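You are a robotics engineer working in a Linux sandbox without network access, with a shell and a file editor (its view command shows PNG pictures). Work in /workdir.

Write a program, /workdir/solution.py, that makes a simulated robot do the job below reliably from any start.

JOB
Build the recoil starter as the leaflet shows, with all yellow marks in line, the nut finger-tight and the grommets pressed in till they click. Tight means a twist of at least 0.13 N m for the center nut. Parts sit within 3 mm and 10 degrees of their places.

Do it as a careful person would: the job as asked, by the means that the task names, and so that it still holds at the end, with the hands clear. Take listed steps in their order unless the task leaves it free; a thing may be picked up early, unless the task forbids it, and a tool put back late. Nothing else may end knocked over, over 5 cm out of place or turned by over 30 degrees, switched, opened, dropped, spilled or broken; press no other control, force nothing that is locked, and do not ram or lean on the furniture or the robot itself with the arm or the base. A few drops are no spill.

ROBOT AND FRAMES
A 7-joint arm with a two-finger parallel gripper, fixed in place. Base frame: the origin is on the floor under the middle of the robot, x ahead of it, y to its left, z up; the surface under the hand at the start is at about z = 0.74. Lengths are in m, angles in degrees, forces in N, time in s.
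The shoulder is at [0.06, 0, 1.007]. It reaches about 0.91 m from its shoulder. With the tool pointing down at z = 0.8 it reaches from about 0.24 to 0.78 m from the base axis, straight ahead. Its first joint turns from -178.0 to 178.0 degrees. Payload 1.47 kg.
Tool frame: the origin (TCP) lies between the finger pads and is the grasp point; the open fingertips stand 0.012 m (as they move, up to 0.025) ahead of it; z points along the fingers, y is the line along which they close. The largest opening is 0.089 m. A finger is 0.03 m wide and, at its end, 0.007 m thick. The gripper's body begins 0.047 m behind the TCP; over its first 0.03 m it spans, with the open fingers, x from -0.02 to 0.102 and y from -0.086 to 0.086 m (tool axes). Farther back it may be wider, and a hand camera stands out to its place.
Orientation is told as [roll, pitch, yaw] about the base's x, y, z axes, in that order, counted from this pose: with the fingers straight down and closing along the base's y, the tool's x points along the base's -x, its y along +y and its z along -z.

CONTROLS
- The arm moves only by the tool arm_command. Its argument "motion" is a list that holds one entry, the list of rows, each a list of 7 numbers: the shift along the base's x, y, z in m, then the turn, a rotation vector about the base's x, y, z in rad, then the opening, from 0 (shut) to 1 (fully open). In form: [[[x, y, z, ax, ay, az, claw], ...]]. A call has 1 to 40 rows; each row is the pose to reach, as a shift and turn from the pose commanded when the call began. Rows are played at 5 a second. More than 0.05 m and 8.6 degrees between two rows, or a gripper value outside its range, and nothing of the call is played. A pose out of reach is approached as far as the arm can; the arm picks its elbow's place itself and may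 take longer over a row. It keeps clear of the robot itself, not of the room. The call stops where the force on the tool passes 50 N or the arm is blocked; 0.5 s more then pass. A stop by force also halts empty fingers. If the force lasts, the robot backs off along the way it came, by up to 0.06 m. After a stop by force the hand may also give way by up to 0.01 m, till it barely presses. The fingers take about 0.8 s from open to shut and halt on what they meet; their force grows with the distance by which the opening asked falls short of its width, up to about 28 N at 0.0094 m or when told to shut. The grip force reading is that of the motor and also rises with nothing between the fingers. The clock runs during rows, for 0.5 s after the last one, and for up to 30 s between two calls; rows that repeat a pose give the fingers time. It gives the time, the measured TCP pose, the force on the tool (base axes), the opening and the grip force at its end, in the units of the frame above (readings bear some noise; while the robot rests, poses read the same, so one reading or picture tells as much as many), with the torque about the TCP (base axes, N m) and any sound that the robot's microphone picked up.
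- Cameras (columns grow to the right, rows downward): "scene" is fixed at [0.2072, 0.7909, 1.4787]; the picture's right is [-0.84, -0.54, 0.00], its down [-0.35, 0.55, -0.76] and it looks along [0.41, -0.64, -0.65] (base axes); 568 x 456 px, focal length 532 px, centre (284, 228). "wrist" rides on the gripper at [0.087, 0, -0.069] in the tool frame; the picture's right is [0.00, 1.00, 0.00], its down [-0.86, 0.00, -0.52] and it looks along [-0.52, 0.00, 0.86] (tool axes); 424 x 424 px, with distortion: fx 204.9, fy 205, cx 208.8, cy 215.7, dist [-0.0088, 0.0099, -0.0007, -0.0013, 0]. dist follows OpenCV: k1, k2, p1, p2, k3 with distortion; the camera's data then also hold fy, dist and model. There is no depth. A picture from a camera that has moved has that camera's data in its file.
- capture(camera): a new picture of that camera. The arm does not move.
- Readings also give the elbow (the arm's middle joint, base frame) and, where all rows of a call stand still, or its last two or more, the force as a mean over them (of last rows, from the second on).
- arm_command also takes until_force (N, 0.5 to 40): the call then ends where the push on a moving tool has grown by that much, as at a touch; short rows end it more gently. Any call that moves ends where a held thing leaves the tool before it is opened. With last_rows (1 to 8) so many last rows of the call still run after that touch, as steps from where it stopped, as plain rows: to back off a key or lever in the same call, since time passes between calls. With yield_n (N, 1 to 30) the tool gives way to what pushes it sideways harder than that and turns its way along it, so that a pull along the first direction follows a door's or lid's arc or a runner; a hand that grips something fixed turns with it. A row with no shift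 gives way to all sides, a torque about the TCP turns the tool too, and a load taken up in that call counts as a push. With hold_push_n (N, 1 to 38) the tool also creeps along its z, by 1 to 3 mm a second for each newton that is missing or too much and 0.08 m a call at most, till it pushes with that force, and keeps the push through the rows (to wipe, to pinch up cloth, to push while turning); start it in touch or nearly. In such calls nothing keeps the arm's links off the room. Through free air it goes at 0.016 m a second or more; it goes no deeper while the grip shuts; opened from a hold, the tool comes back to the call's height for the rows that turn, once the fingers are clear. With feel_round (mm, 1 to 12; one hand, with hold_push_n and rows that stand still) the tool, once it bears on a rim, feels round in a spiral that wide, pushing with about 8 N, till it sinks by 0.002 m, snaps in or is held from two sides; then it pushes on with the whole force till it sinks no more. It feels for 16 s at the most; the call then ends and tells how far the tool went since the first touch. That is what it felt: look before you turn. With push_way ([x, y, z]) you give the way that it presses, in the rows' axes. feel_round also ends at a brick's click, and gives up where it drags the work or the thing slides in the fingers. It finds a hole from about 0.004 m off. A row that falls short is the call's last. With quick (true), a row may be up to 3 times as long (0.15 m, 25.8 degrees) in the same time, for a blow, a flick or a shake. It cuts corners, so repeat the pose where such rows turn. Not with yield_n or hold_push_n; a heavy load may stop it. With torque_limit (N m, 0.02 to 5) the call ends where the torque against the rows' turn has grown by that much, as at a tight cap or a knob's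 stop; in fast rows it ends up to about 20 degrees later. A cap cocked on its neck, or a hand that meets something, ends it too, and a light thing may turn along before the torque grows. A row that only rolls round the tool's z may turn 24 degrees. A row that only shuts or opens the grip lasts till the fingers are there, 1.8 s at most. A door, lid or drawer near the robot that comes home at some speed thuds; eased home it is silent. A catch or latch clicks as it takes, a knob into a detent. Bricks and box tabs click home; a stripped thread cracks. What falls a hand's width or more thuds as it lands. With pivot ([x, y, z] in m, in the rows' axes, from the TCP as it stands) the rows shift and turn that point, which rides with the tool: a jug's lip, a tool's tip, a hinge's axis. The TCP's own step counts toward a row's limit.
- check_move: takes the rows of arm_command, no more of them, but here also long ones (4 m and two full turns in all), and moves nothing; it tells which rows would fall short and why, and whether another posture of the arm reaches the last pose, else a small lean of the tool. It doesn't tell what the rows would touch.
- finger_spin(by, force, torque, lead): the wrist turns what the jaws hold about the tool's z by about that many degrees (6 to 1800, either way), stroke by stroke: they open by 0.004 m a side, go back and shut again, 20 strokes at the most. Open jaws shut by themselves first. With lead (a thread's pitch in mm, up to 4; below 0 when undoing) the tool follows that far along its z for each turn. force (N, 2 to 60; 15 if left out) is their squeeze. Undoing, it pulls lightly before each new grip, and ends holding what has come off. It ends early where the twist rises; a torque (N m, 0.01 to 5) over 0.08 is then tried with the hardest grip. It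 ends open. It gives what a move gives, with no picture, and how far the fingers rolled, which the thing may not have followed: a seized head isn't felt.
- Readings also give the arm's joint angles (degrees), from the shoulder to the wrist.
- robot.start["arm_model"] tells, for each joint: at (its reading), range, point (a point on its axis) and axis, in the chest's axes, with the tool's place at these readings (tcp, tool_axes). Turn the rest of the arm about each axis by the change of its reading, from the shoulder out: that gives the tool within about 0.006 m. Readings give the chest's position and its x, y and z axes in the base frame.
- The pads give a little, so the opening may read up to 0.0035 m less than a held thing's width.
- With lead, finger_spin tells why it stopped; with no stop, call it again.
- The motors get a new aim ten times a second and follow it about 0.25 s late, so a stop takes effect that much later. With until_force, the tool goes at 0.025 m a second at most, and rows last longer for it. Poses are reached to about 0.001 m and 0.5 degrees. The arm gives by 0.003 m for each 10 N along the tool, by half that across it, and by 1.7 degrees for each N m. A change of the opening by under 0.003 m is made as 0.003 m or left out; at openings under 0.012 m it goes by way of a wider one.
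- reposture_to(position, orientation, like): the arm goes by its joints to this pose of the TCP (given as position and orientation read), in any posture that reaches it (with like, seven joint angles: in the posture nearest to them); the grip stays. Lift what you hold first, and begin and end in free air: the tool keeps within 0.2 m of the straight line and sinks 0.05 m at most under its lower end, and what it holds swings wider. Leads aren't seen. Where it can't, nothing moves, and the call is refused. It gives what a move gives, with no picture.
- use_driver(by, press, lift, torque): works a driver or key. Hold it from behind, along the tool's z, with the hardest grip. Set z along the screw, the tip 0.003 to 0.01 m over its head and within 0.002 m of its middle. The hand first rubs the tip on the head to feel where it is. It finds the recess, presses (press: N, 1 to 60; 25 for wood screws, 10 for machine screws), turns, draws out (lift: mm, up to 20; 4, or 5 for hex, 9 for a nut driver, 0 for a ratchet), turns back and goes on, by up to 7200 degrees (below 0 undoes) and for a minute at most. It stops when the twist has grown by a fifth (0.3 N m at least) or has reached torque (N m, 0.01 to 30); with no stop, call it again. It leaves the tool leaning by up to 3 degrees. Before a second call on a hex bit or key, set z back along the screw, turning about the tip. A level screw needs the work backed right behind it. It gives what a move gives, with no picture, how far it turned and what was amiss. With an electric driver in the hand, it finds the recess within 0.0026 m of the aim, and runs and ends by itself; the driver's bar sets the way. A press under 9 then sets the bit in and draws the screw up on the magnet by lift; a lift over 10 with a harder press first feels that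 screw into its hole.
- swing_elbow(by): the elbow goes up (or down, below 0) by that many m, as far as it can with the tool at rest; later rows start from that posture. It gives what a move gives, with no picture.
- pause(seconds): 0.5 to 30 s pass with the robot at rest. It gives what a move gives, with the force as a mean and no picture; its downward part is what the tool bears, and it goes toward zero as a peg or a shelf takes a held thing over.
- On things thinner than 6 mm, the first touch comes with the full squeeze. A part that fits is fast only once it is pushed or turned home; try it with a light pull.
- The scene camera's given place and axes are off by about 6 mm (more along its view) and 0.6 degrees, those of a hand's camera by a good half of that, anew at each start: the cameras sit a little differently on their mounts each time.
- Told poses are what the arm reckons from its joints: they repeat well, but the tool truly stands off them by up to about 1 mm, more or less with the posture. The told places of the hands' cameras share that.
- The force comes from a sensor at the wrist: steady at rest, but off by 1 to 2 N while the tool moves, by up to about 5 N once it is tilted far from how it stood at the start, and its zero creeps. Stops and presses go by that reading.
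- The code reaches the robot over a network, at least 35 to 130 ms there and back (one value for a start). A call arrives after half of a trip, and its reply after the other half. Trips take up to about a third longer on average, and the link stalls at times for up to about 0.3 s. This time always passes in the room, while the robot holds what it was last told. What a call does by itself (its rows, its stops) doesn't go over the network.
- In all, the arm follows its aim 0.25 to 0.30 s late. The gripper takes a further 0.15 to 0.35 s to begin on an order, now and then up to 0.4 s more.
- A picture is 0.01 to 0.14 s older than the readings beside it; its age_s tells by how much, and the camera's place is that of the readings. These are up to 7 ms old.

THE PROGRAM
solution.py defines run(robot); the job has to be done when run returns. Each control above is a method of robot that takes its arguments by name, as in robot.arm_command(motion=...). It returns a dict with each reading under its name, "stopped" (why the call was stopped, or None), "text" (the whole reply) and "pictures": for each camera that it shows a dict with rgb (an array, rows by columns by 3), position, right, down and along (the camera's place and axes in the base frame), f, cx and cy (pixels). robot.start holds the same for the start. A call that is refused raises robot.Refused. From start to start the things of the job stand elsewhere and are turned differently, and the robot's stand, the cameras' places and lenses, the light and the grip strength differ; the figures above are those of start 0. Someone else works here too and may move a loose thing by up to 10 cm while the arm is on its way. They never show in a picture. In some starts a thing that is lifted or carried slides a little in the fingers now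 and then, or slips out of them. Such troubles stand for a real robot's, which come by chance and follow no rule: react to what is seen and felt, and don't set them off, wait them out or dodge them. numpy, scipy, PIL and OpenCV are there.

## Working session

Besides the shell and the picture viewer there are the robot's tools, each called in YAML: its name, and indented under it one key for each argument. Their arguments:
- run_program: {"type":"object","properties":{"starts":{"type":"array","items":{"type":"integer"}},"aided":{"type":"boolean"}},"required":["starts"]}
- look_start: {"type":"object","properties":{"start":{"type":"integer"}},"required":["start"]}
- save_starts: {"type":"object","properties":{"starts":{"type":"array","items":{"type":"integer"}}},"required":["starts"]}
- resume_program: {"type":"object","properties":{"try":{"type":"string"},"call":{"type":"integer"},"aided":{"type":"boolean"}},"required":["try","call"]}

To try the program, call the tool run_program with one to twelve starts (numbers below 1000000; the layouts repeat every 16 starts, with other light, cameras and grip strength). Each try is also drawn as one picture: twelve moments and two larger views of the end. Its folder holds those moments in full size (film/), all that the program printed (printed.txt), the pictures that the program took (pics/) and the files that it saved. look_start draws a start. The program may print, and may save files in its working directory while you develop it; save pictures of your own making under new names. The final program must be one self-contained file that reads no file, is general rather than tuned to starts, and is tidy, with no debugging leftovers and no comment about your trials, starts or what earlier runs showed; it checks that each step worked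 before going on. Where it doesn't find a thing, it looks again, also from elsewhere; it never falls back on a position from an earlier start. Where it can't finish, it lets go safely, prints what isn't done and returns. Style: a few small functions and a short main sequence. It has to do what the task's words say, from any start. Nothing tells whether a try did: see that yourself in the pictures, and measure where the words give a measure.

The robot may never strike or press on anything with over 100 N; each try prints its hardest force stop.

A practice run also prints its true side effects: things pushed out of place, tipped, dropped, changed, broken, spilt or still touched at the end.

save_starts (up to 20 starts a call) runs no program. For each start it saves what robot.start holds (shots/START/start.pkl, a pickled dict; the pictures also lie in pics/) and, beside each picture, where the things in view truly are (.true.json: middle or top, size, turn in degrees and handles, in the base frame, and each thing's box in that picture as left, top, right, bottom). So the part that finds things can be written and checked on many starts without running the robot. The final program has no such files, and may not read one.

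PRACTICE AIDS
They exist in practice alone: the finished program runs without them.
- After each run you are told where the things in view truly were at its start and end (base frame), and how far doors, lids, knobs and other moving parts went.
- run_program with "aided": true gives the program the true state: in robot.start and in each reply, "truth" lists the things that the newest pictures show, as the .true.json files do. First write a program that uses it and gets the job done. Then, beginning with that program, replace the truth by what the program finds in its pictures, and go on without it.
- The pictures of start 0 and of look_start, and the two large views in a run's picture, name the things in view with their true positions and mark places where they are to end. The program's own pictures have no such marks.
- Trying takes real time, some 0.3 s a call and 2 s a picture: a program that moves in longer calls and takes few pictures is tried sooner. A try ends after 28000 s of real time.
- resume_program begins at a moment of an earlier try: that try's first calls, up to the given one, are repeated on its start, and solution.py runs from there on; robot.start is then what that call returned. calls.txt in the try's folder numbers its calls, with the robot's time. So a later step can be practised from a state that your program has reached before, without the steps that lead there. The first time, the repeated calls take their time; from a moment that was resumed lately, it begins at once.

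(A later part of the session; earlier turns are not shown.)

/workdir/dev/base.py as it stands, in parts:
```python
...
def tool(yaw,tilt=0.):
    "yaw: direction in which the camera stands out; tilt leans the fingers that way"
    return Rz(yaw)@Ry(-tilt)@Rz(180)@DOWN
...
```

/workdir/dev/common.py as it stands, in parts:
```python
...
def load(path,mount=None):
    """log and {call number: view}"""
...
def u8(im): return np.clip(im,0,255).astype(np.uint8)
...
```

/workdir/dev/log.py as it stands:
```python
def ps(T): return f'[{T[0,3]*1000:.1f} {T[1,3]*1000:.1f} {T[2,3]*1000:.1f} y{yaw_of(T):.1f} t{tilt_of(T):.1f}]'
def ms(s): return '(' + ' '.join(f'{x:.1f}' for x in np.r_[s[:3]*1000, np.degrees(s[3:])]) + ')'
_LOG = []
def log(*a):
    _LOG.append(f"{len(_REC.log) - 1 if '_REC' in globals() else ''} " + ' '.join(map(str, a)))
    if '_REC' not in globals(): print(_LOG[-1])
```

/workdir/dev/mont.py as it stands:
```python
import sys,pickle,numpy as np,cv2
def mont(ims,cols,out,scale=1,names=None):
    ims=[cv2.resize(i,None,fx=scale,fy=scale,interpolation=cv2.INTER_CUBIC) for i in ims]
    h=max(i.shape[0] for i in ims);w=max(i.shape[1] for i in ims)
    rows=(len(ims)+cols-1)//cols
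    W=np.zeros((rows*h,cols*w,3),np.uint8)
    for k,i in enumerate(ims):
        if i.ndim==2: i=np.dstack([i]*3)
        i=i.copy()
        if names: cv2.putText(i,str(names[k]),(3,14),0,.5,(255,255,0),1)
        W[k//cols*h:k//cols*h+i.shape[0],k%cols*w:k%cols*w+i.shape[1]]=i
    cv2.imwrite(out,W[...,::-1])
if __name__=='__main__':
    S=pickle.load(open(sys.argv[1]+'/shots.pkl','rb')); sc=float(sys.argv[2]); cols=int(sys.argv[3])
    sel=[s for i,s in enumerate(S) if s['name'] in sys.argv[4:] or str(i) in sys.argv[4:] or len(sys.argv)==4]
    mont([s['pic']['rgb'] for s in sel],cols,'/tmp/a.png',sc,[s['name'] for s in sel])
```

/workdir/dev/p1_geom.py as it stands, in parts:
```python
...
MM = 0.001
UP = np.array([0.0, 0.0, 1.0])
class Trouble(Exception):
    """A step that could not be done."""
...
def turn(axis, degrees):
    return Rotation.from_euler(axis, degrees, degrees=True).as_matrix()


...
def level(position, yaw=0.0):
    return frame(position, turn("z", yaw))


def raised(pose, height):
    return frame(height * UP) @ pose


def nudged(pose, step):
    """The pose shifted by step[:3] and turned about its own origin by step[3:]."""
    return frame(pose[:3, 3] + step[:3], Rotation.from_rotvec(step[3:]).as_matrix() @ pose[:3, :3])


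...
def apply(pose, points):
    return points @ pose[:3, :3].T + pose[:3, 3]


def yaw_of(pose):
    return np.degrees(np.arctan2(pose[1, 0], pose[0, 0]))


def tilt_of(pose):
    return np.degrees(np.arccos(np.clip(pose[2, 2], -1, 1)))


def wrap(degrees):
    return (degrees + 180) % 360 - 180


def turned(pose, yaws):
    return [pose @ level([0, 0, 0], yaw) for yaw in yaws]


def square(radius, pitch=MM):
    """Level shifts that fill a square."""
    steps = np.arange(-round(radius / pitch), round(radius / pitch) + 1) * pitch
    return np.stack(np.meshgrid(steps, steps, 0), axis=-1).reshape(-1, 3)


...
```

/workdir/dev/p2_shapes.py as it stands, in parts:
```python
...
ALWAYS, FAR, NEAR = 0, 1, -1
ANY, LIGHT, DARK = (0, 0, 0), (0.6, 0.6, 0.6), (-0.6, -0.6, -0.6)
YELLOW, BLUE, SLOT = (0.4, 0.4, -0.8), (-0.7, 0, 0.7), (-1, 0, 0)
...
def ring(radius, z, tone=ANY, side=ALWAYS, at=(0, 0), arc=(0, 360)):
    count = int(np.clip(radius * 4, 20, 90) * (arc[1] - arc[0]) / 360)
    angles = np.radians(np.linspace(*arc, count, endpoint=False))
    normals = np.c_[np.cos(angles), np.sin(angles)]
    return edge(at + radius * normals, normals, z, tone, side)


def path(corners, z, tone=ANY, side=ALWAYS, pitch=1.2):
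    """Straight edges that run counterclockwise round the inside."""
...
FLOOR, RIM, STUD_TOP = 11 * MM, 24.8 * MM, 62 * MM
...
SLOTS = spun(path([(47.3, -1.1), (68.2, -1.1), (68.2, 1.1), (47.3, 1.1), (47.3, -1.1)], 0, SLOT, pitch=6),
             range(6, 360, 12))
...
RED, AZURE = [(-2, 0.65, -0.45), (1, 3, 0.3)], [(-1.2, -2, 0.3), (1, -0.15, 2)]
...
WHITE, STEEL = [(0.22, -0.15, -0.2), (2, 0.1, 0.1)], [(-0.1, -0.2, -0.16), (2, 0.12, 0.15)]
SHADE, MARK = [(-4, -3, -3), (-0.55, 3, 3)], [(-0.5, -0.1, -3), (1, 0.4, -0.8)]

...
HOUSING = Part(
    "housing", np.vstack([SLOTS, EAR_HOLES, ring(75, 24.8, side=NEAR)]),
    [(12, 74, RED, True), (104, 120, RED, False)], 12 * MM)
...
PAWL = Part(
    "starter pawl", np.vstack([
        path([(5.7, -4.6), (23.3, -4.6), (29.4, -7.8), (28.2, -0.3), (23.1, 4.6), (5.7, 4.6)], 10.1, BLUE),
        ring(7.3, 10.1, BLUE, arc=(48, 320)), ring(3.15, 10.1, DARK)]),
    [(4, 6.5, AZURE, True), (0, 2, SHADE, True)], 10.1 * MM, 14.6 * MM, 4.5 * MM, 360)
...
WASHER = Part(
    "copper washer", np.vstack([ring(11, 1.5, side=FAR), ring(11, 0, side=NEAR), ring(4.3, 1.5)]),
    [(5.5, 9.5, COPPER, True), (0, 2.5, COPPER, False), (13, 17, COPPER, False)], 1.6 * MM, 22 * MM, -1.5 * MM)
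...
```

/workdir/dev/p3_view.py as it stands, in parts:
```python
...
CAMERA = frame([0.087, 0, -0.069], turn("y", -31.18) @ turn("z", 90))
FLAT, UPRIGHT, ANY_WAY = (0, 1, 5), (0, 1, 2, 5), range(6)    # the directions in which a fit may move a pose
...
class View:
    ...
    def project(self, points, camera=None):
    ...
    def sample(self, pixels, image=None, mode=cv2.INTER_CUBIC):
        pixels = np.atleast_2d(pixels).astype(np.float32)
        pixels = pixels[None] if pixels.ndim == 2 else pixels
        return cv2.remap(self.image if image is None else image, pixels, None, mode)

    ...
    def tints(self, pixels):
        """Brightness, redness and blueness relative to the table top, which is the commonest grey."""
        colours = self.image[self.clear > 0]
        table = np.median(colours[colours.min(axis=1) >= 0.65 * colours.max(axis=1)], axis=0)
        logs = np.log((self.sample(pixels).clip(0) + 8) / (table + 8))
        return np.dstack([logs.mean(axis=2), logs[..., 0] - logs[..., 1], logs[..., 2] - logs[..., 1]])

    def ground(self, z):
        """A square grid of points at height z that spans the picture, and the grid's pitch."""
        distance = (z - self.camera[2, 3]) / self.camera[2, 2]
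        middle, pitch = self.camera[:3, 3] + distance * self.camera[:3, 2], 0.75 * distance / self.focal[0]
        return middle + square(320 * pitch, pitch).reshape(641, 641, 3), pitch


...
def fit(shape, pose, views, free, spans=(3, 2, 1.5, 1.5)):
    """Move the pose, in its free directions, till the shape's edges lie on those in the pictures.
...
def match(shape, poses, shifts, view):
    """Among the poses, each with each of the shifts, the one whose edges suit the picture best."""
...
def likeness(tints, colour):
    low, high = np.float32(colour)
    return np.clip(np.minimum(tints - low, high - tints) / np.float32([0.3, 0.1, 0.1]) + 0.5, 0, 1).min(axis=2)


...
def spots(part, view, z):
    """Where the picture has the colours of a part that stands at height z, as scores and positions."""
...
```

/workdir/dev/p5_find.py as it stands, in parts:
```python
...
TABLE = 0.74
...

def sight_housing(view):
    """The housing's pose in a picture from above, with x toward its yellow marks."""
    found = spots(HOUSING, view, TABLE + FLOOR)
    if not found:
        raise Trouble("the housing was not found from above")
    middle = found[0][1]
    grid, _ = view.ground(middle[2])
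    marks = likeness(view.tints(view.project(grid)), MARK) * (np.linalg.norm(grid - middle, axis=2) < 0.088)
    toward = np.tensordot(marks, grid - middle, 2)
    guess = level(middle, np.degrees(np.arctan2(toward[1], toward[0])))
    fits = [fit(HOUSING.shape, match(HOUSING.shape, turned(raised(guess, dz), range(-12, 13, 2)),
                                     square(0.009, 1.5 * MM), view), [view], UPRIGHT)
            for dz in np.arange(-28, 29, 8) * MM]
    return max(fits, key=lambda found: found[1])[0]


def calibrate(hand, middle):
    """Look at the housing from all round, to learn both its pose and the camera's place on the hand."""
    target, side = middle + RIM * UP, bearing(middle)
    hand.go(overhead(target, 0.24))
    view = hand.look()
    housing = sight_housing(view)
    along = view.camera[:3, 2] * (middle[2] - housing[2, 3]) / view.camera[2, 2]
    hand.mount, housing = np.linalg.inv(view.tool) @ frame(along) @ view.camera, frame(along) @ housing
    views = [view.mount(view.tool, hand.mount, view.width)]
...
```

```bash
cd /workdir && cat > /tmp/a.py <<'E'
exec(open('/workdir/dev/common.py').read())
ims=[]
for r in ['008_start42','008_start46','008_start33','008_start44','007_start21','008_start39']:
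    L,V=load('runs/'+r,CAMERA)
    k=min(V); v=V[k]
    c=v.project(np.array([.64,.2,.751]))
    ims.append(u8(cv2.resize(cv2.getRectSubPix(v.image,(200,200),tuple(map(float,c))),None,fx=2.5,fy=2.5,interpolation=cv2.INTER_CUBIC)))
mont(ims,3,'/tmp/m.png',1)
E
python3 /tmp/a.py
```

```text
(no output)
```

View /tmp/m.png

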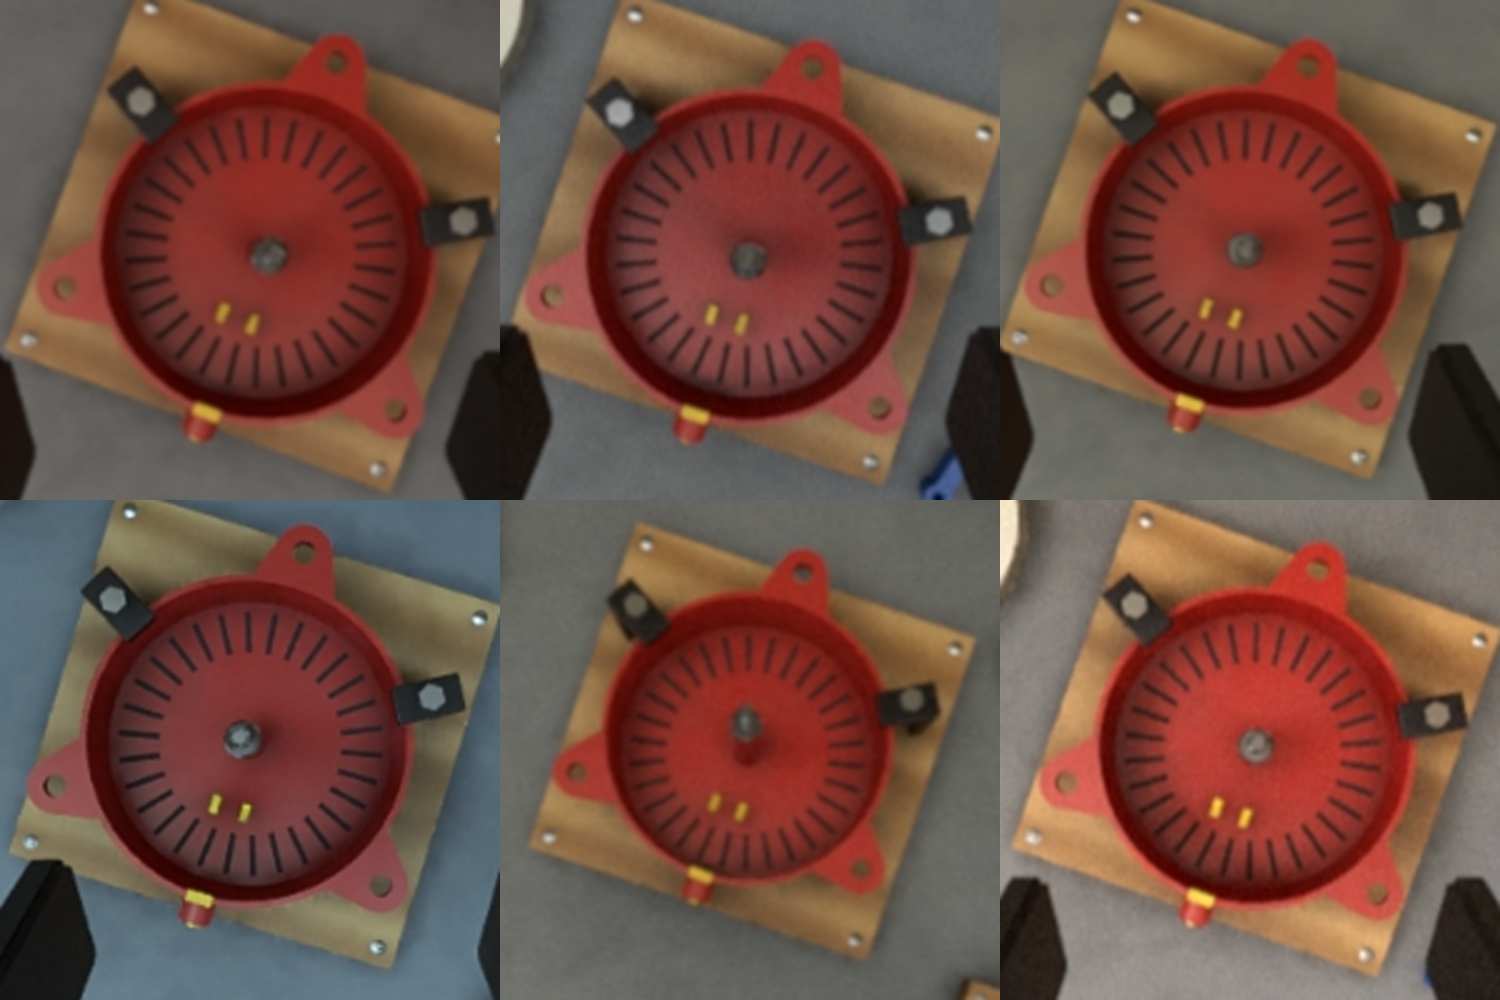

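```bash
cd /workdir && python3 - <<'E'
s=open('dev/p5_find.py').read()
a=s.index('def sight_housing'); b=s.index('def calibrate')
s=s[:a]+'''def sight_housing(view):
    """The housing's pose in a picture from above, with x toward its yellow lugs."""
    found = spots(HOUSING, view, TABLE + FLOOR)
    if not found:
        raise Trouble("the housing was not found from above")
    grid, _ = view.ground(TABLE + FLOOR)
    pixels = view.project(grid)
    red = likeness(view.tints(pixels), RED) * (np.linalg.norm(grid - found[0][1], axis=2) < 0.11)
    middle = np.tensordot(red, grid, 2) / red.sum()
    yellow = (view.sample(pixels) @ [0, 1, -1]) * (np.linalg.norm(grid - middle, axis=2) < 0.055)
    toward = np.mean(grid[yellow > 0.6 * yellow.max()], axis=0) - middle
    guess = level(middle, np.degrees(np.arctan2(toward[1], toward[0])))
    fits = [fit(HOUSING.shape, match(HOUSING.shape, turned(raised(guess, dz), range(-12, 13, 2)),
                                     square(0.009, 1.5 * MM), view), [view], UPRIGHT)
            for dz in np.arange(-28, 29, 8) * MM]
    log('  sight', ps(guess), [round(f[1], 2) for f in fits])
    return max(fits, key=lambda found: found[1])[0]


'''+s[b:]
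open('dev/p5_find.py','w').write(s)
s=open('dev/p2_shapes.py').read()
s=s.replace('SHADE, MARK = [(-4, -3, -3), (-0.55, 3, 3)], [(-0.5, -0.1, -3), (1, 0.4, -0.8)]','SHADE = [(-4, -3, -3), (-0.55, 3, 3)]')
open('dev/p2_shapes.py','w').write(s)
E
cat > /tmp/a.py <<'E'
exec(open('/workdir/dev/common.py').read())
for r in sorted(glob.glob('runs/00[678]_*')):
    L,V=load(r,CAMERA)
    k=min(V); v=V[k]
    print(r, ps(sight_housing(v)))
E
python3 /tmp/a.py | paste - - | cut -c1-200
```

```text
   sight [650.9 216.5 751.0 y-161.6 t0.0] [0.5, 0.8, 0.81, 0.28, 0.2, 0.17, 0.15, 0.14]	runs/006_start0 [646.0 200.4 751.8 y-168.2 t0.0]
   sight [646.2 202.9 751.0 y-177.1 t0.0] [0.84, 0.99, 0.99, 0.99, 0.99, 0.28, 0.25, 0.25]	runs/007_start19 [639.1 200.7 746.5 y179.8 t0.0]
   sight [646.3 203.0 751.0 y-176.4 t0.0] [0.6, 0.84, 0.84, 0.84, 0.84, 0.25, 0.24, 0.21]	runs/007_start21 [640.6 201.8 742.5 y-179.7 t0.0]
   sight [647.5 201.0 751.0 y-178.8 t0.0] [0.48, 0.85, 0.96, 0.96, 0.96, 0.3, 0.25, 0.19]	runs/007_start22 [637.2 199.3 752.3 y179.4 t0.0]
   sight [646.4 199.3 751.0 y-177.2 t0.0] [0.43, 0.8, 0.98, 0.98, 0.98, 0.28, 0.25, 0.23]	runs/007_start25 [637.5 196.8 751.7 y179.8 t0.0]
   sight [646.2 206.3 751.0 y-178.9 t0.0] [0.64, 0.64, 0.92, 0.92, 0.93, 0.93, 0.24, 0.22]	runs/007_start26 [639.1 204.1 748.1 y-179.4 t0.0]
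   sight [647.6 203.0 751.0 y-175.3 t0.0] [0.35, 0.72, 0.93, 0.93, 0.92, 0.27, 0.26, 0.23]	runs/007_start28 [638.7 200.4 751.8 y-179.8 t0.0]
   sight [648.3 201.2 751.0 y-177.5 t0.0] [0.86, 0.86, 0.99, 0.99, 0.99, 0.27, 0.27, 0.19]	runs/007_start29 [640.3 199.4 745.9 y179.6 t0.0]
   sight [652.5 200.3 751.0 y-178.6 t0.0] [0.31, 0.51, 0.85, 0.99, 0.99, 0.31, 0.26, 0.19]	runs/007_start31 [641.5 197.6 755.6 y-179.6 t0.0]
   sight [647.8 200.2 751.0 y176.0 t0.0] [0.59, 0.84, 0.98, 0.98, 0.98, 0.49, 0.48, 0.47]	runs/008_start33 [638.6 203.4 748.4 y180.0 t0.0]
   sight [643.6 196.4 751.0 y173.6 t0.0] [0.62, 0.85, 0.86, 0.86, 0.85, 0.51, 0.43, 0.36]	runs/008_start34 [635.8 200.9 742.7 y-179.5 t0.0]
   sight [651.4 201.9 751.0 y179.4 t0.0] [0.62, 0.88, 0.99, 0.99, 0.99, 0.53, 0.46, 0.45]	runs/008_start35 [644.5 204.0 748.0 y179.8 t0.0]
   sight [644.3 199.9 751.0 y177.2 t0.0] [0.48, 0.85, 0.96, 0.96, 0.96, 0.96, 0.49, 0.49]	runs/008_start36 [639.2 203.1 750.6 y179.5 t0.0]
   sight [651.1 196.2 751.0 y174.6 t0.0] [0.26, 0.83, 0.94, 0.95, 0.95, 0.96, 0.49, 0.46]	runs/008_start37 [642.8 200.1 751.9 y179.7 t0.0]
   sight [646.9 200.0 751.0 y179.1 t0.0] [0.3, 0.5, 0.72, 0.91, 0.92, 0.76, 0.51, 0.46]	runs/008_start38 [641.3 199.4 752.7 y-179.9 t0.0]
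   sight [644.3 196.1 751.0 y176.4 t0.0] [0.79, 0.98, 0.98, 0.98, 0.82, 0.59, 0.49, 0.44]	runs/008_start39 [640.2 198.3 743.7 y179.9 t0.0]
   sight [647.7 196.7 751.0 y174.1 t0.0] [0.52, 0.84, 0.98, 0.98, 0.98, 0.98, 0.51, 0.48]	runs/008_start40 [643.9 200.6 750.3 y179.9 t0.0]
   sight [648.9 190.3 751.0 y175.5 t0.0] [0.26, 0.34, 0.8, 0.96, 0.96, 0.96, 0.96, 0.54]	runs/008_start42 [640.7 194.8 759.3 y-179.6 t0.0]
   sight [650.4 201.8 751.0 y-179.6 t0.0] [0.31, 0.87, 0.99, 0.99, 0.99, 0.99, 0.51, 0.46]	runs/008_start44 [643.0 200.5 751.4 y-180.0 t0.0]
   sight [649.0 197.0 751.0 y175.2 t0.0] [0.23, 0.21, 0.22, 0.94, 0.95, 0.95, 0.49, 0.48]	runs/008_start46 [638.3 200.0 754.3 y179.8 t0.0]
   sight [648.2 201.0 751.0 y178.9 t0.0] [0.28, 0.46, 0.77, 0.91, 0.9, 0.89, 0.51, 0.48]	runs/008_start47 [641.1 202.6 754.5 y-179.9 t0.0]
```

```bash
cd /workdir && python3 - <<'E'
s=open('dev/p5_find.py').read()
a=s.index("    toward = np.mean(grid[yellow"); b=s.index('def calibrate')
s=s[:a]+'''    lugs = np.mean(grid[yellow > 0.6 * yellow.max()], axis=0)
    guesses = [turned(level(middle + dz * MM * UP), range(0, 12, 2)) for dz in range(-30, 31, 10)]
    pose, _ = max((fit(SLOTS, match(SLOTS, guess, square(0.018, 1.5 * MM), view), [view], UPRIGHT) for guess in guesses),
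                  key=lambda found: found[1])
    toward = apply(np.linalg.inv(pose), lugs)
    pose, = turned(pose, [12 * round(np.degrees(np.arctan2(toward[1], toward[0])) / 12)])
    pose, share = fit(HOUSING.shape, pose, [view], UPRIGHT)
    log('  sight', ps(pose), round(share, 2), np.degrees(np.arctan2(toward[1], toward[0])) % 12)
    return pose


'''+s[b:]
open('dev/p5_find.py','w').write(s)
E
time python3 /tmp/a.py | paste - - | cut -c1-200
```

```text
   sight [646.0 200.7 751.3 y179.6 t0.0] 0.93 7.863375225893549	runs/006_start0 [646.0 200.7 751.3 y179.6 t0.0]
   sight [639.1 200.7 746.4 y179.8 t0.0] 0.99 0.17009033457480882	runs/007_start19 [639.1 200.7 746.4 y179.8 t0.0]
   sight [640.6 201.8 742.5 y-179.8 t0.0] 0.84 1.6962064846253497	runs/007_start21 [640.6 201.8 742.5 y-179.8 t0.0]
   sight [637.2 199.3 752.3 y179.4 t0.0] 0.96 10.948992807396507	runs/007_start22 [637.2 199.3 752.3 y179.4 t0.0]
   sight [637.5 196.8 751.8 y179.8 t0.0] 0.98 11.490412649038689	runs/007_start25 [637.5 196.8 751.8 y179.8 t0.0]
   sight [639.1 204.1 748.1 y-179.4 t0.0] 0.92 9.07981377961849	runs/007_start26 [639.1 204.1 748.1 y-179.4 t0.0]
   sight [638.7 200.4 751.8 y-179.8 t0.0] 0.93 0.9793706957509869	runs/007_start28 [638.7 200.4 751.8 y-179.8 t0.0]
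   sight [640.3 199.4 745.9 y179.6 t0.0] 0.99 0.6339849577301209	runs/007_start29 [640.3 199.4 745.9 y179.6 t0.0]
   sight [641.5 197.6 755.6 y-179.6 t0.0] 0.99 8.748905761768356	runs/007_start31 [641.5 197.6 755.6 y-179.6 t0.0]
   sight [638.6 203.4 748.4 y180.0 t0.0] 0.98 0.30064232417618086	runs/008_start33 [638.6 203.4 748.4 y180.0 t0.0]
   sight [635.8 200.9 742.7 y-179.5 t0.0] 0.86 11.26025788405181	runs/008_start34 [635.8 200.9 742.7 y-179.5 t0.0]
   sight [644.5 204.0 748.0 y179.8 t0.0] 0.98 3.0103727354535863	runs/008_start35 [644.5 204.0 748.0 y179.8 t0.0]
   sight [639.2 203.1 750.6 y179.5 t0.0] 0.97 2.567697296631337	runs/008_start36 [639.2 203.1 750.6 y179.5 t0.0]
   sight [642.8 200.1 751.9 y179.7 t0.0] 0.95 11.79908873694572	runs/008_start37 [642.8 200.1 751.9 y179.7 t0.0]
   sight [641.2 199.4 752.7 y-179.9 t0.0] 0.92 10.023718059730726	runs/008_start38 [641.2 199.4 752.7 y-179.9 t0.0]
   sight [640.2 198.3 743.7 y179.9 t0.0] 0.98 11.823709061493588	runs/008_start39 [640.2 198.3 743.7 y179.9 t0.0]
   sight [643.9 200.6 750.4 y179.9 t0.0] 0.98 11.926446542810936	runs/008_start40 [643.9 200.6 750.4 y179.9 t0.0]
   sight [640.7 194.8 759.3 y-179.6 t0.0] 0.96 1.186060380618727	runs/008_start42 [640.7 194.8 759.3 y-179.6 t0.0]
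   sight [643.0 200.5 751.4 y-180.0 t0.0] 0.99 10.377289599664266	runs/008_start44 [643.0 200.5 751.4 y-180.0 t0.0]
   sight [638.3 200.0 754.3 y179.8 t0.0] 0.95 10.642321843626604	runs/008_start46 [638.3 200.0 754.3 y179.8 t0.0]
   sight [641.1 202.6 754.4 y-179.9 t0.0] 0.9 1.5297223163973683	runs/008_start47 [641.1 202.6 754.4 y-179.9 t0.0]
real	0m45.240s
user	0m48.255s
sys	0m1.684s
```

```bash
cd /workdir && cat > /tmp/a.py <<'E'
exec(open('/workdir/dev/common.py').read())
COP=(0.7,-0.7,0); COP2=(0.9,-0.9,0)
shapes={'old':WASHER.shape,
 'top':np.vstack([ring(11,1.6,COP2),ring(4.3,1.6,tuple(-x for x in COP2))]),
 'mid':np.vstack([ring(11,1.6,COP2,FAR),ring(11,.8,COP2,NEAR),ring(4.3,1.6,tuple(-x for x in COP2),NEAR),ring(4.3,.8,tuple(-x for x in COP2),FAR)]),
 'bot':np.vstack([ring(11,1.6,COP2,FAR),ring(11,0,COP2,NEAR),ring(4.3,1.6,tuple(-x for x in COP2),NEAR),ring(4.3,0,tuple(-x for x in COP2),FAR)]),
 'anytop':np.vstack([ring(11,1.6),ring(4.3,1.6)]),
}
import re
cases=[]
for r in sorted(glob.glob('runs/008_*')):
    N=open(r+'/notes.txt').read().split('\n'); L,V=None,None
    for a,b in zip(N,N[1:]):
        if 'seen copper' in a and ' tri ' in b:
            if V is None: L,V=load(r)
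            p=np.array(re.findall(r'\[([-\d.]+) ([-\d.]+) ([-\d.]+)',b)[0],float)*MM
            cases.append((r,V[int(a.split()[0])],V[int(b.split()[0])],level(p)))
def lean(p): return f'{tilt_of(p):.0f}@{np.degrees(np.arctan2(p[1,2],p[0,2])):.0f}'
for r,a,b,p in cases:
    out=r[-2:]+' '
    for n,s in shapes.items():
        q,sh=fit(s,p,[a,b],UPRIGHT)
        leans = [nudged(q, np.r_[0, 0, 0, turn("z", yaw)[0] * 0.35]) for yaw in range(0, 360, 60)]
        l,be=max((fit(s,x,[a,b],ANY_WAY) for x in [q]+leans),key=lambda f:f[1])
        out+=f'| {q[2,3]*1000:.1f} {sh:.2f} {lean(l):>7} {be:.2f} '
    print(out)
E
python3 /tmp/a.py
```

```text
33 | 756.8 0.75   6@169 0.79 | 756.3 0.79   2@-81 0.79 | 756.6 0.80  2@-173 0.81 | 757.0 0.72  4@-171 0.75 | 756.8 0.82   2@170 0.84 
35 | 757.5 0.78    2@-8 0.86 | 757.0 0.68   4@-13 0.71 | 757.1 0.70   2@-48 0.71 | 757.3 0.69  2@-122 0.69 | 757.4 0.87    1@92 0.88 
38 | 756.3 0.67  6@-152 0.76 | 756.0 0.79   2@-77 0.79 | 756.4 0.81  2@-136 0.84 | 756.7 0.72  4@-156 0.80 | 756.2 0.80  2@-117 0.80 
44 | 757.7 0.71  9@-167 0.73 | 756.9 0.82   1@-62 0.82 | 757.2 0.85  2@-152 0.85 | 757.2 0.75  4@-167 0.82 | 757.7 0.76   3@169 0.82 
44 | 757.2 0.70   9@-66 0.76 | 756.5 0.70   3@108 0.70 | 756.9 0.72    1@28 0.72 | 757.2 0.71   2@-53 0.71 | 757.0 0.73   4@-44 0.79 
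44 | 756.8 0.81  7@-144 0.83 | 756.2 0.76    1@56 0.76 | 756.5 0.78  1@-131 0.78 | 756.6 0.75  3@-133 0.76 | 756.8 0.82  2@-150 0.86 
44 | 756.3 0.75    8@78 0.80 | 756.2 0.96   0@-25 0.98 | 756.4 0.98   2@166 0.98 | 756.5 0.87   4@149 0.94 | 756.2 0.84   3@177 0.88 
44 | 749.1 0.71  8@-156 0.73 | 748.8 0.80   4@-73 0.86 | 748.9 0.80  3@-117 0.83 | 748.9 0.73  4@-107 0.77 | 749.0 0.71  3@-129 0.77 
44 | 748.6 0.74  1@-154 0.73 | 748.2 0.64  2@-135 0.64 | 748.3 0.63  3@-119 0.64 | 748.4 0.60  2@-109 0.61 | 748.5 0.72  1@-154 0.74 
47 | 751.7 0.56   16@90 0.74 | 751.0 0.41   26@98 0.67 | 751.1 0.43   28@97 0.66 | 750.8 0.47   29@76 0.67 | 751.0 0.53   25@62 0.76 
47 | 752.3 0.49  28@124 0.71 | 749.2 0.38  26@102 0.55 | 749.9 0.40   29@90 0.59 | 750.5 0.40   31@92 0.58 | 751.7 0.48   33@88 0.76 
47 | 751.8 0.48   25@99 0.69 | 750.7 0.35   26@83 0.61 | 751.9 0.33   28@82 0.62 | 752.9 0.37   27@92 0.60 | 751.6 0.46   28@87 0.81 
47 | 752.3 0.47   28@97 0.69 | 750.9 0.36  26@100 0.57 | 751.8 0.36   28@89 0.62 | 753.1 0.36   29@88 0.62 | 751.9 0.43   29@87 0.71 
47 | 752.1 0.45  25@101 0.73 | 751.8 0.29   27@91 0.59 | 752.1 0.28   29@90 0.60 | 753.3 0.35   30@89 0.59 | 752.2 0.47   29@87 0.81 
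```

```bash
cd /workdir && cat > /tmp/a.py <<'E'
exec(open('/workdir/dev/common.py').read())
import re
ims=[]
for r in ['008_start33','008_start36','008_start34','008_start44']:
    N=open('runs/'+r+'/notes.txt').read().split('\n'); L,V=load('runs/'+r)
    i=[k for k,l in enumerate(N) if '== starter pawl' in l][1]
    ks=[int(l.split()[0]) for l in N[i+1:i+8] if any(w in l for w in (' tri ',' grip ',' hand '))][:3]
    print(r,ks); print('\n'.join(N[i:i+9]))
    for j,k in enumerate(ks):
        v=V[k]; c=v.project(apply(v.tool,np.array([0,0,0.02 if j else 0.05])))
        ims.append(u8(cv2.resize(cv2.getRectSubPix(v.image,(100,100),tuple(map(float,c))),None,fx=4,fy=4,interpolation=cv2.INTER_CUBIC)*1.2))
mont(ims,3,'/tmp/m.png',1)
E
python3 /tmp/a.py | cut -c1-160
```

```text
008_start33 [90, 94, 97]
86 == starter pawl 133.1 [16, 8, 4, 140, -4, 2, 3]
88   seen starter pawl [(0.97, '[618.3 -114.9 738.0 y12.8 t0.0]'), (0.65, '[606.1 20.6 737.5 y11.5 t0.0]'), (0.39, '[606.1 20.6 737.5 y11.4 t0.0]')]
90   tri [618.0 -114.7 740.4 y12.6 t0.0] 0.84 lean [618.0 -114.0 740.3 y12.6 t4.1] 0.85
94   grip yaw 13 tilt 0 w 0.014 (-0.5 -0.1 0.0 0.1 0.0 -0.3) moved (-0.8 0.0 0.0 0.0 0.0 -0.3) 0.54
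97   hand 0.014 (0.1 0.1 0.0 -0.0 -0.0 1.1) 0.63 (-0.5 -0.2 -0.8 -0.0 0.0 1.1) 0.66 (3.1 1.7 2.6 2.7 -3.2 1.8) 0.67
99   down (0.5 0.2 0.2 -0.2 0.2 0.3) 0.014 [0.1, 0.2, 1.0] None
104   check (0.8 0.7 -0.2 0.0 0.0 -1.1) 0.77
104 == starter pawl 160.1 [8, 16, 6, 128, -9, 5, 7]
106   seen starter pawl [(0.97, '[605.6 18.4 737.1 y11.4 t0.0]'), (0.5, '[667.9 169.7 769.0 y28.9 t0.0]')]
008_start36 [81, 85, 88]
77 == starter pawl 125.7 [13, 8, 7, 140, -3, 2, 2]
79   seen starter pawl [(0.88, '[648.3 64.6 738.3 y-20.5 t0.0]'), (0.44, '[606.1 -87.4 740.2 y-8.7 t0.0]')]
81   tri [648.2 64.9 740.1 y-20.6 t0.0] 0.86 lean [648.6 65.4 740.1 y-20.5 t4.2] 0.89
85   grip yaw -21 tilt 0 w 0.014 (-0.1 -0.1 0.1 0.2 -0.2 -0.1) moved (-0.7 0.3 0.0 0.0 0.0 -0.1) 0.55
88   hand 0.014 (0.1 0.2 0.0 -0.0 -0.0 0.3) 0.38 (-3.0 -1.4 -3.7 -0.0 0.0 0.6) 0.56 (-6.3 -3.1 -6.7 -1.9 3.6 -0.2) 0.58
90   down (0.1 0.9 6.3 -0.2 -0.1 0.0) 0.014 [-0.6, -0.4, 0.5] None
91   felt (-3.7 6.3 1.1 -0.3 -0.4 0.0) 0.014 None  it sank and bears again, or is held from t
96   check (-1.2 -0.7 -1.9 0.0 0.0 7.5) 0.11
96 !! the starter pawl is not in its seat [625.4 150.7 870.6 y14.8 t149.1] 0.0889 None
008_start34 [81, 85, 88]
77 == starter pawl 120.6 [9, 8, 10, 139, -10, 2, 8]
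79   seen starter pawl [(0.77, '[604.3 -141.4 739.4 y-21.6 t0.0]'), (0.36, '[599.1 -49.8 738.3 y167.5 t0.0]')]
81   tri [604.2 -141.6 740.0 y-21.6 t0.0] 0.62 lean [605.5 -141.1 740.5 y-21.3 t8.6] 0.66
85   grip yaw -22 tilt 0 w 0.014 (0.3 0.2 -0.1 -0.2 0.1 -0.1) moved (-0.5 0.4 0.0 0.0 0.0 -0.5) 0.37
88   hand 0.014 (0.1 0.1 0.0 0.0 0.0 1.0) 0.44 (-2.3 -1.4 -2.8 0.0 0.0 1.1) 0.46 (-6.2 -3.4 -6.5 0.1 3.8 0.4) 0.49
90   down (0.6 0.4 9.6 -0.1 0.2 0.2) 0.014 [0.3, 0.3, 1.0] None
91   felt (-0.0 3.3 0.4 -0.5 -0.7 -0.1) 0.014 None  it sank and bears again, or is held from t
96   check (0.8 3.2 -0.4 0.0 0.0 -1.1) 0.7
96 !! the starter pawl is not in its seat [624.9 152.5 871.1 y15.0 t149.3] 0.0888 None
008_start44 [81, 85]
77 == starter pawl 119.4 [10, 8, 9, 140, -8, 2, 7]
79   seen starter pawl [(0.95, '[636.7 -145.3 740.3 y14.2 t0.0]'), (0.98, '[647.7 28.3 738.2 y-21.4 t0.0]')]
81   tri [647.6 28.4 740.6 y-21.4 t0.0] 0.97 lean [647.9 28.8 740.5 y-21.4 t2.8] 0.98
85   grip yaw -21 tilt 0 w 0.0025 (0.3 -0.0 -0.2 0.0 -0.0 -0.2) moved (1.0 0.5 0.0 0.0 0.0 0.0) 0.0
85 !! the starter pawl was missed [647.9 28.4 770.1 y-21.6 t180.0] 0.0025 None
88 == starter pawl 135.1 [6, 34, -3, 98, 2, 48, 23]
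90   seen starter pawl [(0.89, '[702.8 13.2 740.8 y-23.7 t0.0]'), (0.95, '[636.4 -145.8 740.2 y14.9 t0.0]')]
92   seen starter pawl [(0.99, '[703.1 13.2 737.1 y-23.5 t0.0]'), (0.7, '[636.3 -145.6 739.9 y14.3 t0.0]')]
94   tri [702.9 12.9 740.8 y-24.0 t0.0] 0.8 lean [702.1 11.4 740.9 y-24.5 t10.3] 0.84
```

View /tmp/m.png

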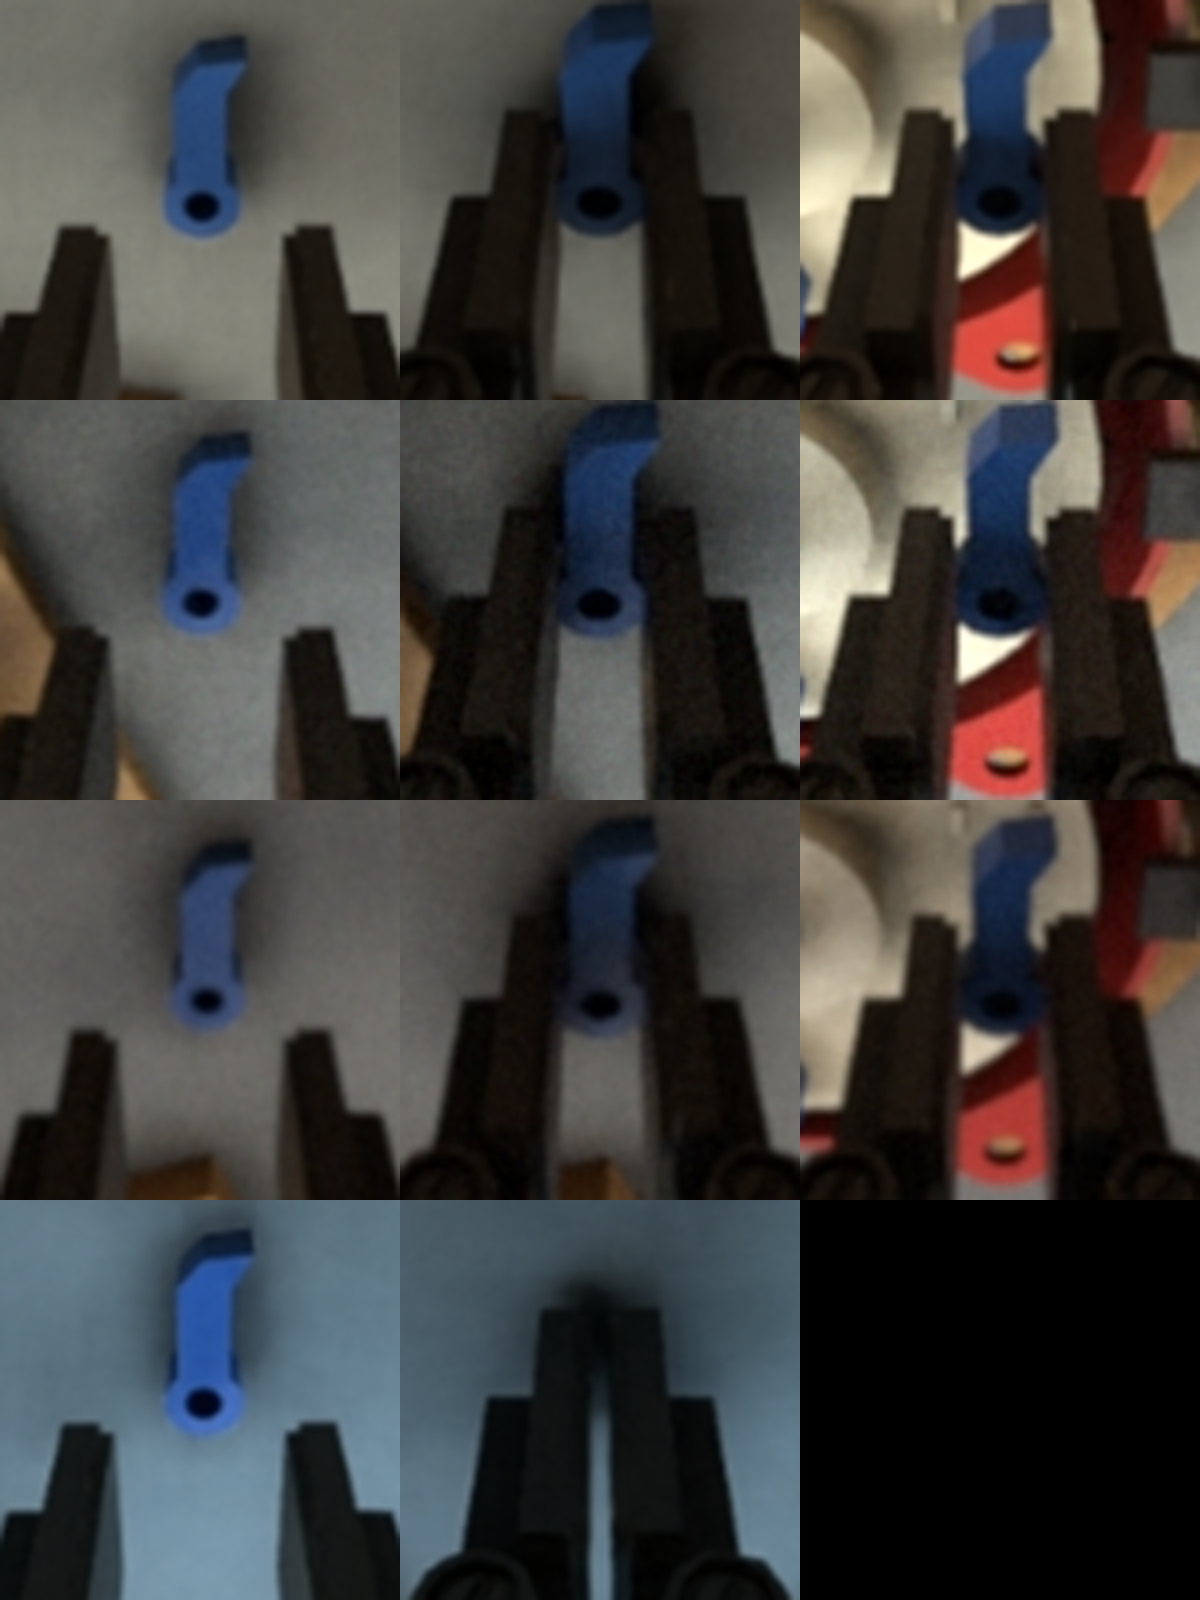

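```bash
cd /workdir && cat > /tmp/a.py <<'E'
exec(open('/workdir/dev/common.py').read())
import re
out=[(5.7, -4.6), (23.3, -4.6), (29.4, -7.8), (28.2, -0.3), (23.1, 4.6), (5.7, 4.6)]
def model(zb,tone=BLUE):
    return np.vstack([path(out,10.1,tone,FAR),path(out,zb,tone,NEAR),ring(7.3,10.1,tone,FAR,arc=(48,320)),ring(7.3,0,tone,NEAR,arc=(48,320)),ring(3.15,10.1,DARK)])
def model2(zb,tone=BLUE):
    return np.vstack([path(out[:2],10.1,tone),path(out[4:],10.1,tone),path(out[1:5],10.1,tone,FAR),path(out[1:5],zb,tone,NEAR),ring(7.3,10.1,tone,FAR,arc=(48,320)),ring(3.15,10.1,DARK)])
shapes={'old':PAWL.shape,'b0':model(0),'b1':model(1),'c0':model2(0),'c1':model2(1),'c2':model2(2)}
cases=[]
for r in sorted(glob.glob('runs/008_*')):
    N=open(r+'/notes.txt').read().split('\n'); L,V=None,None
    for a,b,c,d in zip(N,N[1:],N[2:],N[3:]):
        if 'seen starter' in a and ' tri ' in b and ' grip ' in c and ' hand ' in d:
            if V is None: L,V=load(r)
            p=np.array(re.findall(r'\[([-\d.]+) ([-\d.]+) ([-\d.]+) y([-\d.]+)',b)[0],float)
            cases.append((r,*[V[int(x.split()[0])] for x in (a,b,c,d)],level(p[:3]*MM,p[3])))
for n,s in shapes.items():
    R=[]
    for r,a,b,c,d,p in cases:
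        q,sh=fit(s,p,[a,b],UPRIGHT)
        held=np.linalg.inv(c.tool)@q; held[1,3]=0
        g,s2=fit(s,c.tool@held,[c],FLAT); h,s3=fit(s,d.tool@held,[d],FLAT)
        e=lambda v,x: np.r_[(np.linalg.inv(v.tool)@x-held)[:2,3]*1000, wrap(yaw_of(x)-yaw_of(v.tool@held))]
        R.append([q[2,3]*1000-740,sh,*e(c,g),s2,*e(d,h),s3])
    R=np.array(R); np.set_printoptions(precision=2,suppress=True,linewidth=200)
    print(n,len(R),'\n',np.median(R,0),'\n',R.std(0), '\n',R.min(0))
E
python3 /tmp/a.py | cut -c1-160
```

```text
old 37 
 [ 0.39  0.81 -0.41 -0.05 -0.23  0.46 -0.43 -0.    0.36  0.52] 
 [0.54 0.12 0.31 0.09 0.5  0.08 0.34 0.16 0.82 0.14] 
 [-0.57  0.56 -1.17 -0.2  -1.73  0.35 -1.03 -0.28 -1.14  0.32]
b0 37 
 [ 0.4   0.77 -0.38 -0.06 -0.19  0.45 -0.35 -0.02  0.43  0.56] 
 [0.54 0.1  0.31 0.1  0.55 0.07 0.33 0.16 0.83 0.16] 
 [-0.55  0.59 -1.1  -0.2  -1.73  0.34 -1.04 -0.28 -1.4   0.31]
b1 37 
 [ 0.39  0.77 -0.41 -0.04 -0.2   0.43 -0.34  0.02  0.56  0.54] 
 [0.54 0.1  0.32 0.1  0.62 0.07 0.37 0.16 0.91 0.14] 
 [-0.58  0.58 -1.16 -0.21 -1.75  0.34 -1.04 -0.27 -1.43  0.3 ]
c0 37 
 [ 0.41  0.8  -0.4  -0.05 -0.19  0.46 -0.35 -0.02  0.54  0.58] 
 [0.54 0.1  0.31 0.1  0.53 0.07 0.32 0.15 0.84 0.16] 
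 [-0.56  0.61 -1.12 -0.21 -1.73  0.35 -1.05 -0.27 -1.36  0.29]
c1 37 
 [ 0.4   0.8  -0.42 -0.05 -0.18  0.44 -0.38  0.01  0.57  0.56] 
 [0.53 0.1  0.32 0.1  0.61 0.07 0.38 0.16 0.91 0.13] 
 [-0.59  0.6  -1.16 -0.2  -1.81  0.35 -1.06 -0.29 -1.51  0.31]
c2 37 
 [ 0.34  0.8  -0.46 -0.04 -0.2   0.44 -0.39  0.01  0.51  0.51] 
 [0.53 0.11 0.31 0.09 0.59 0.07 0.34 0.16 0.94 0.13] 
 [-0.57  0.59 -1.14 -0.2  -1.77  0.35 -1.02 -0.3  -1.59  0.3 ]
```

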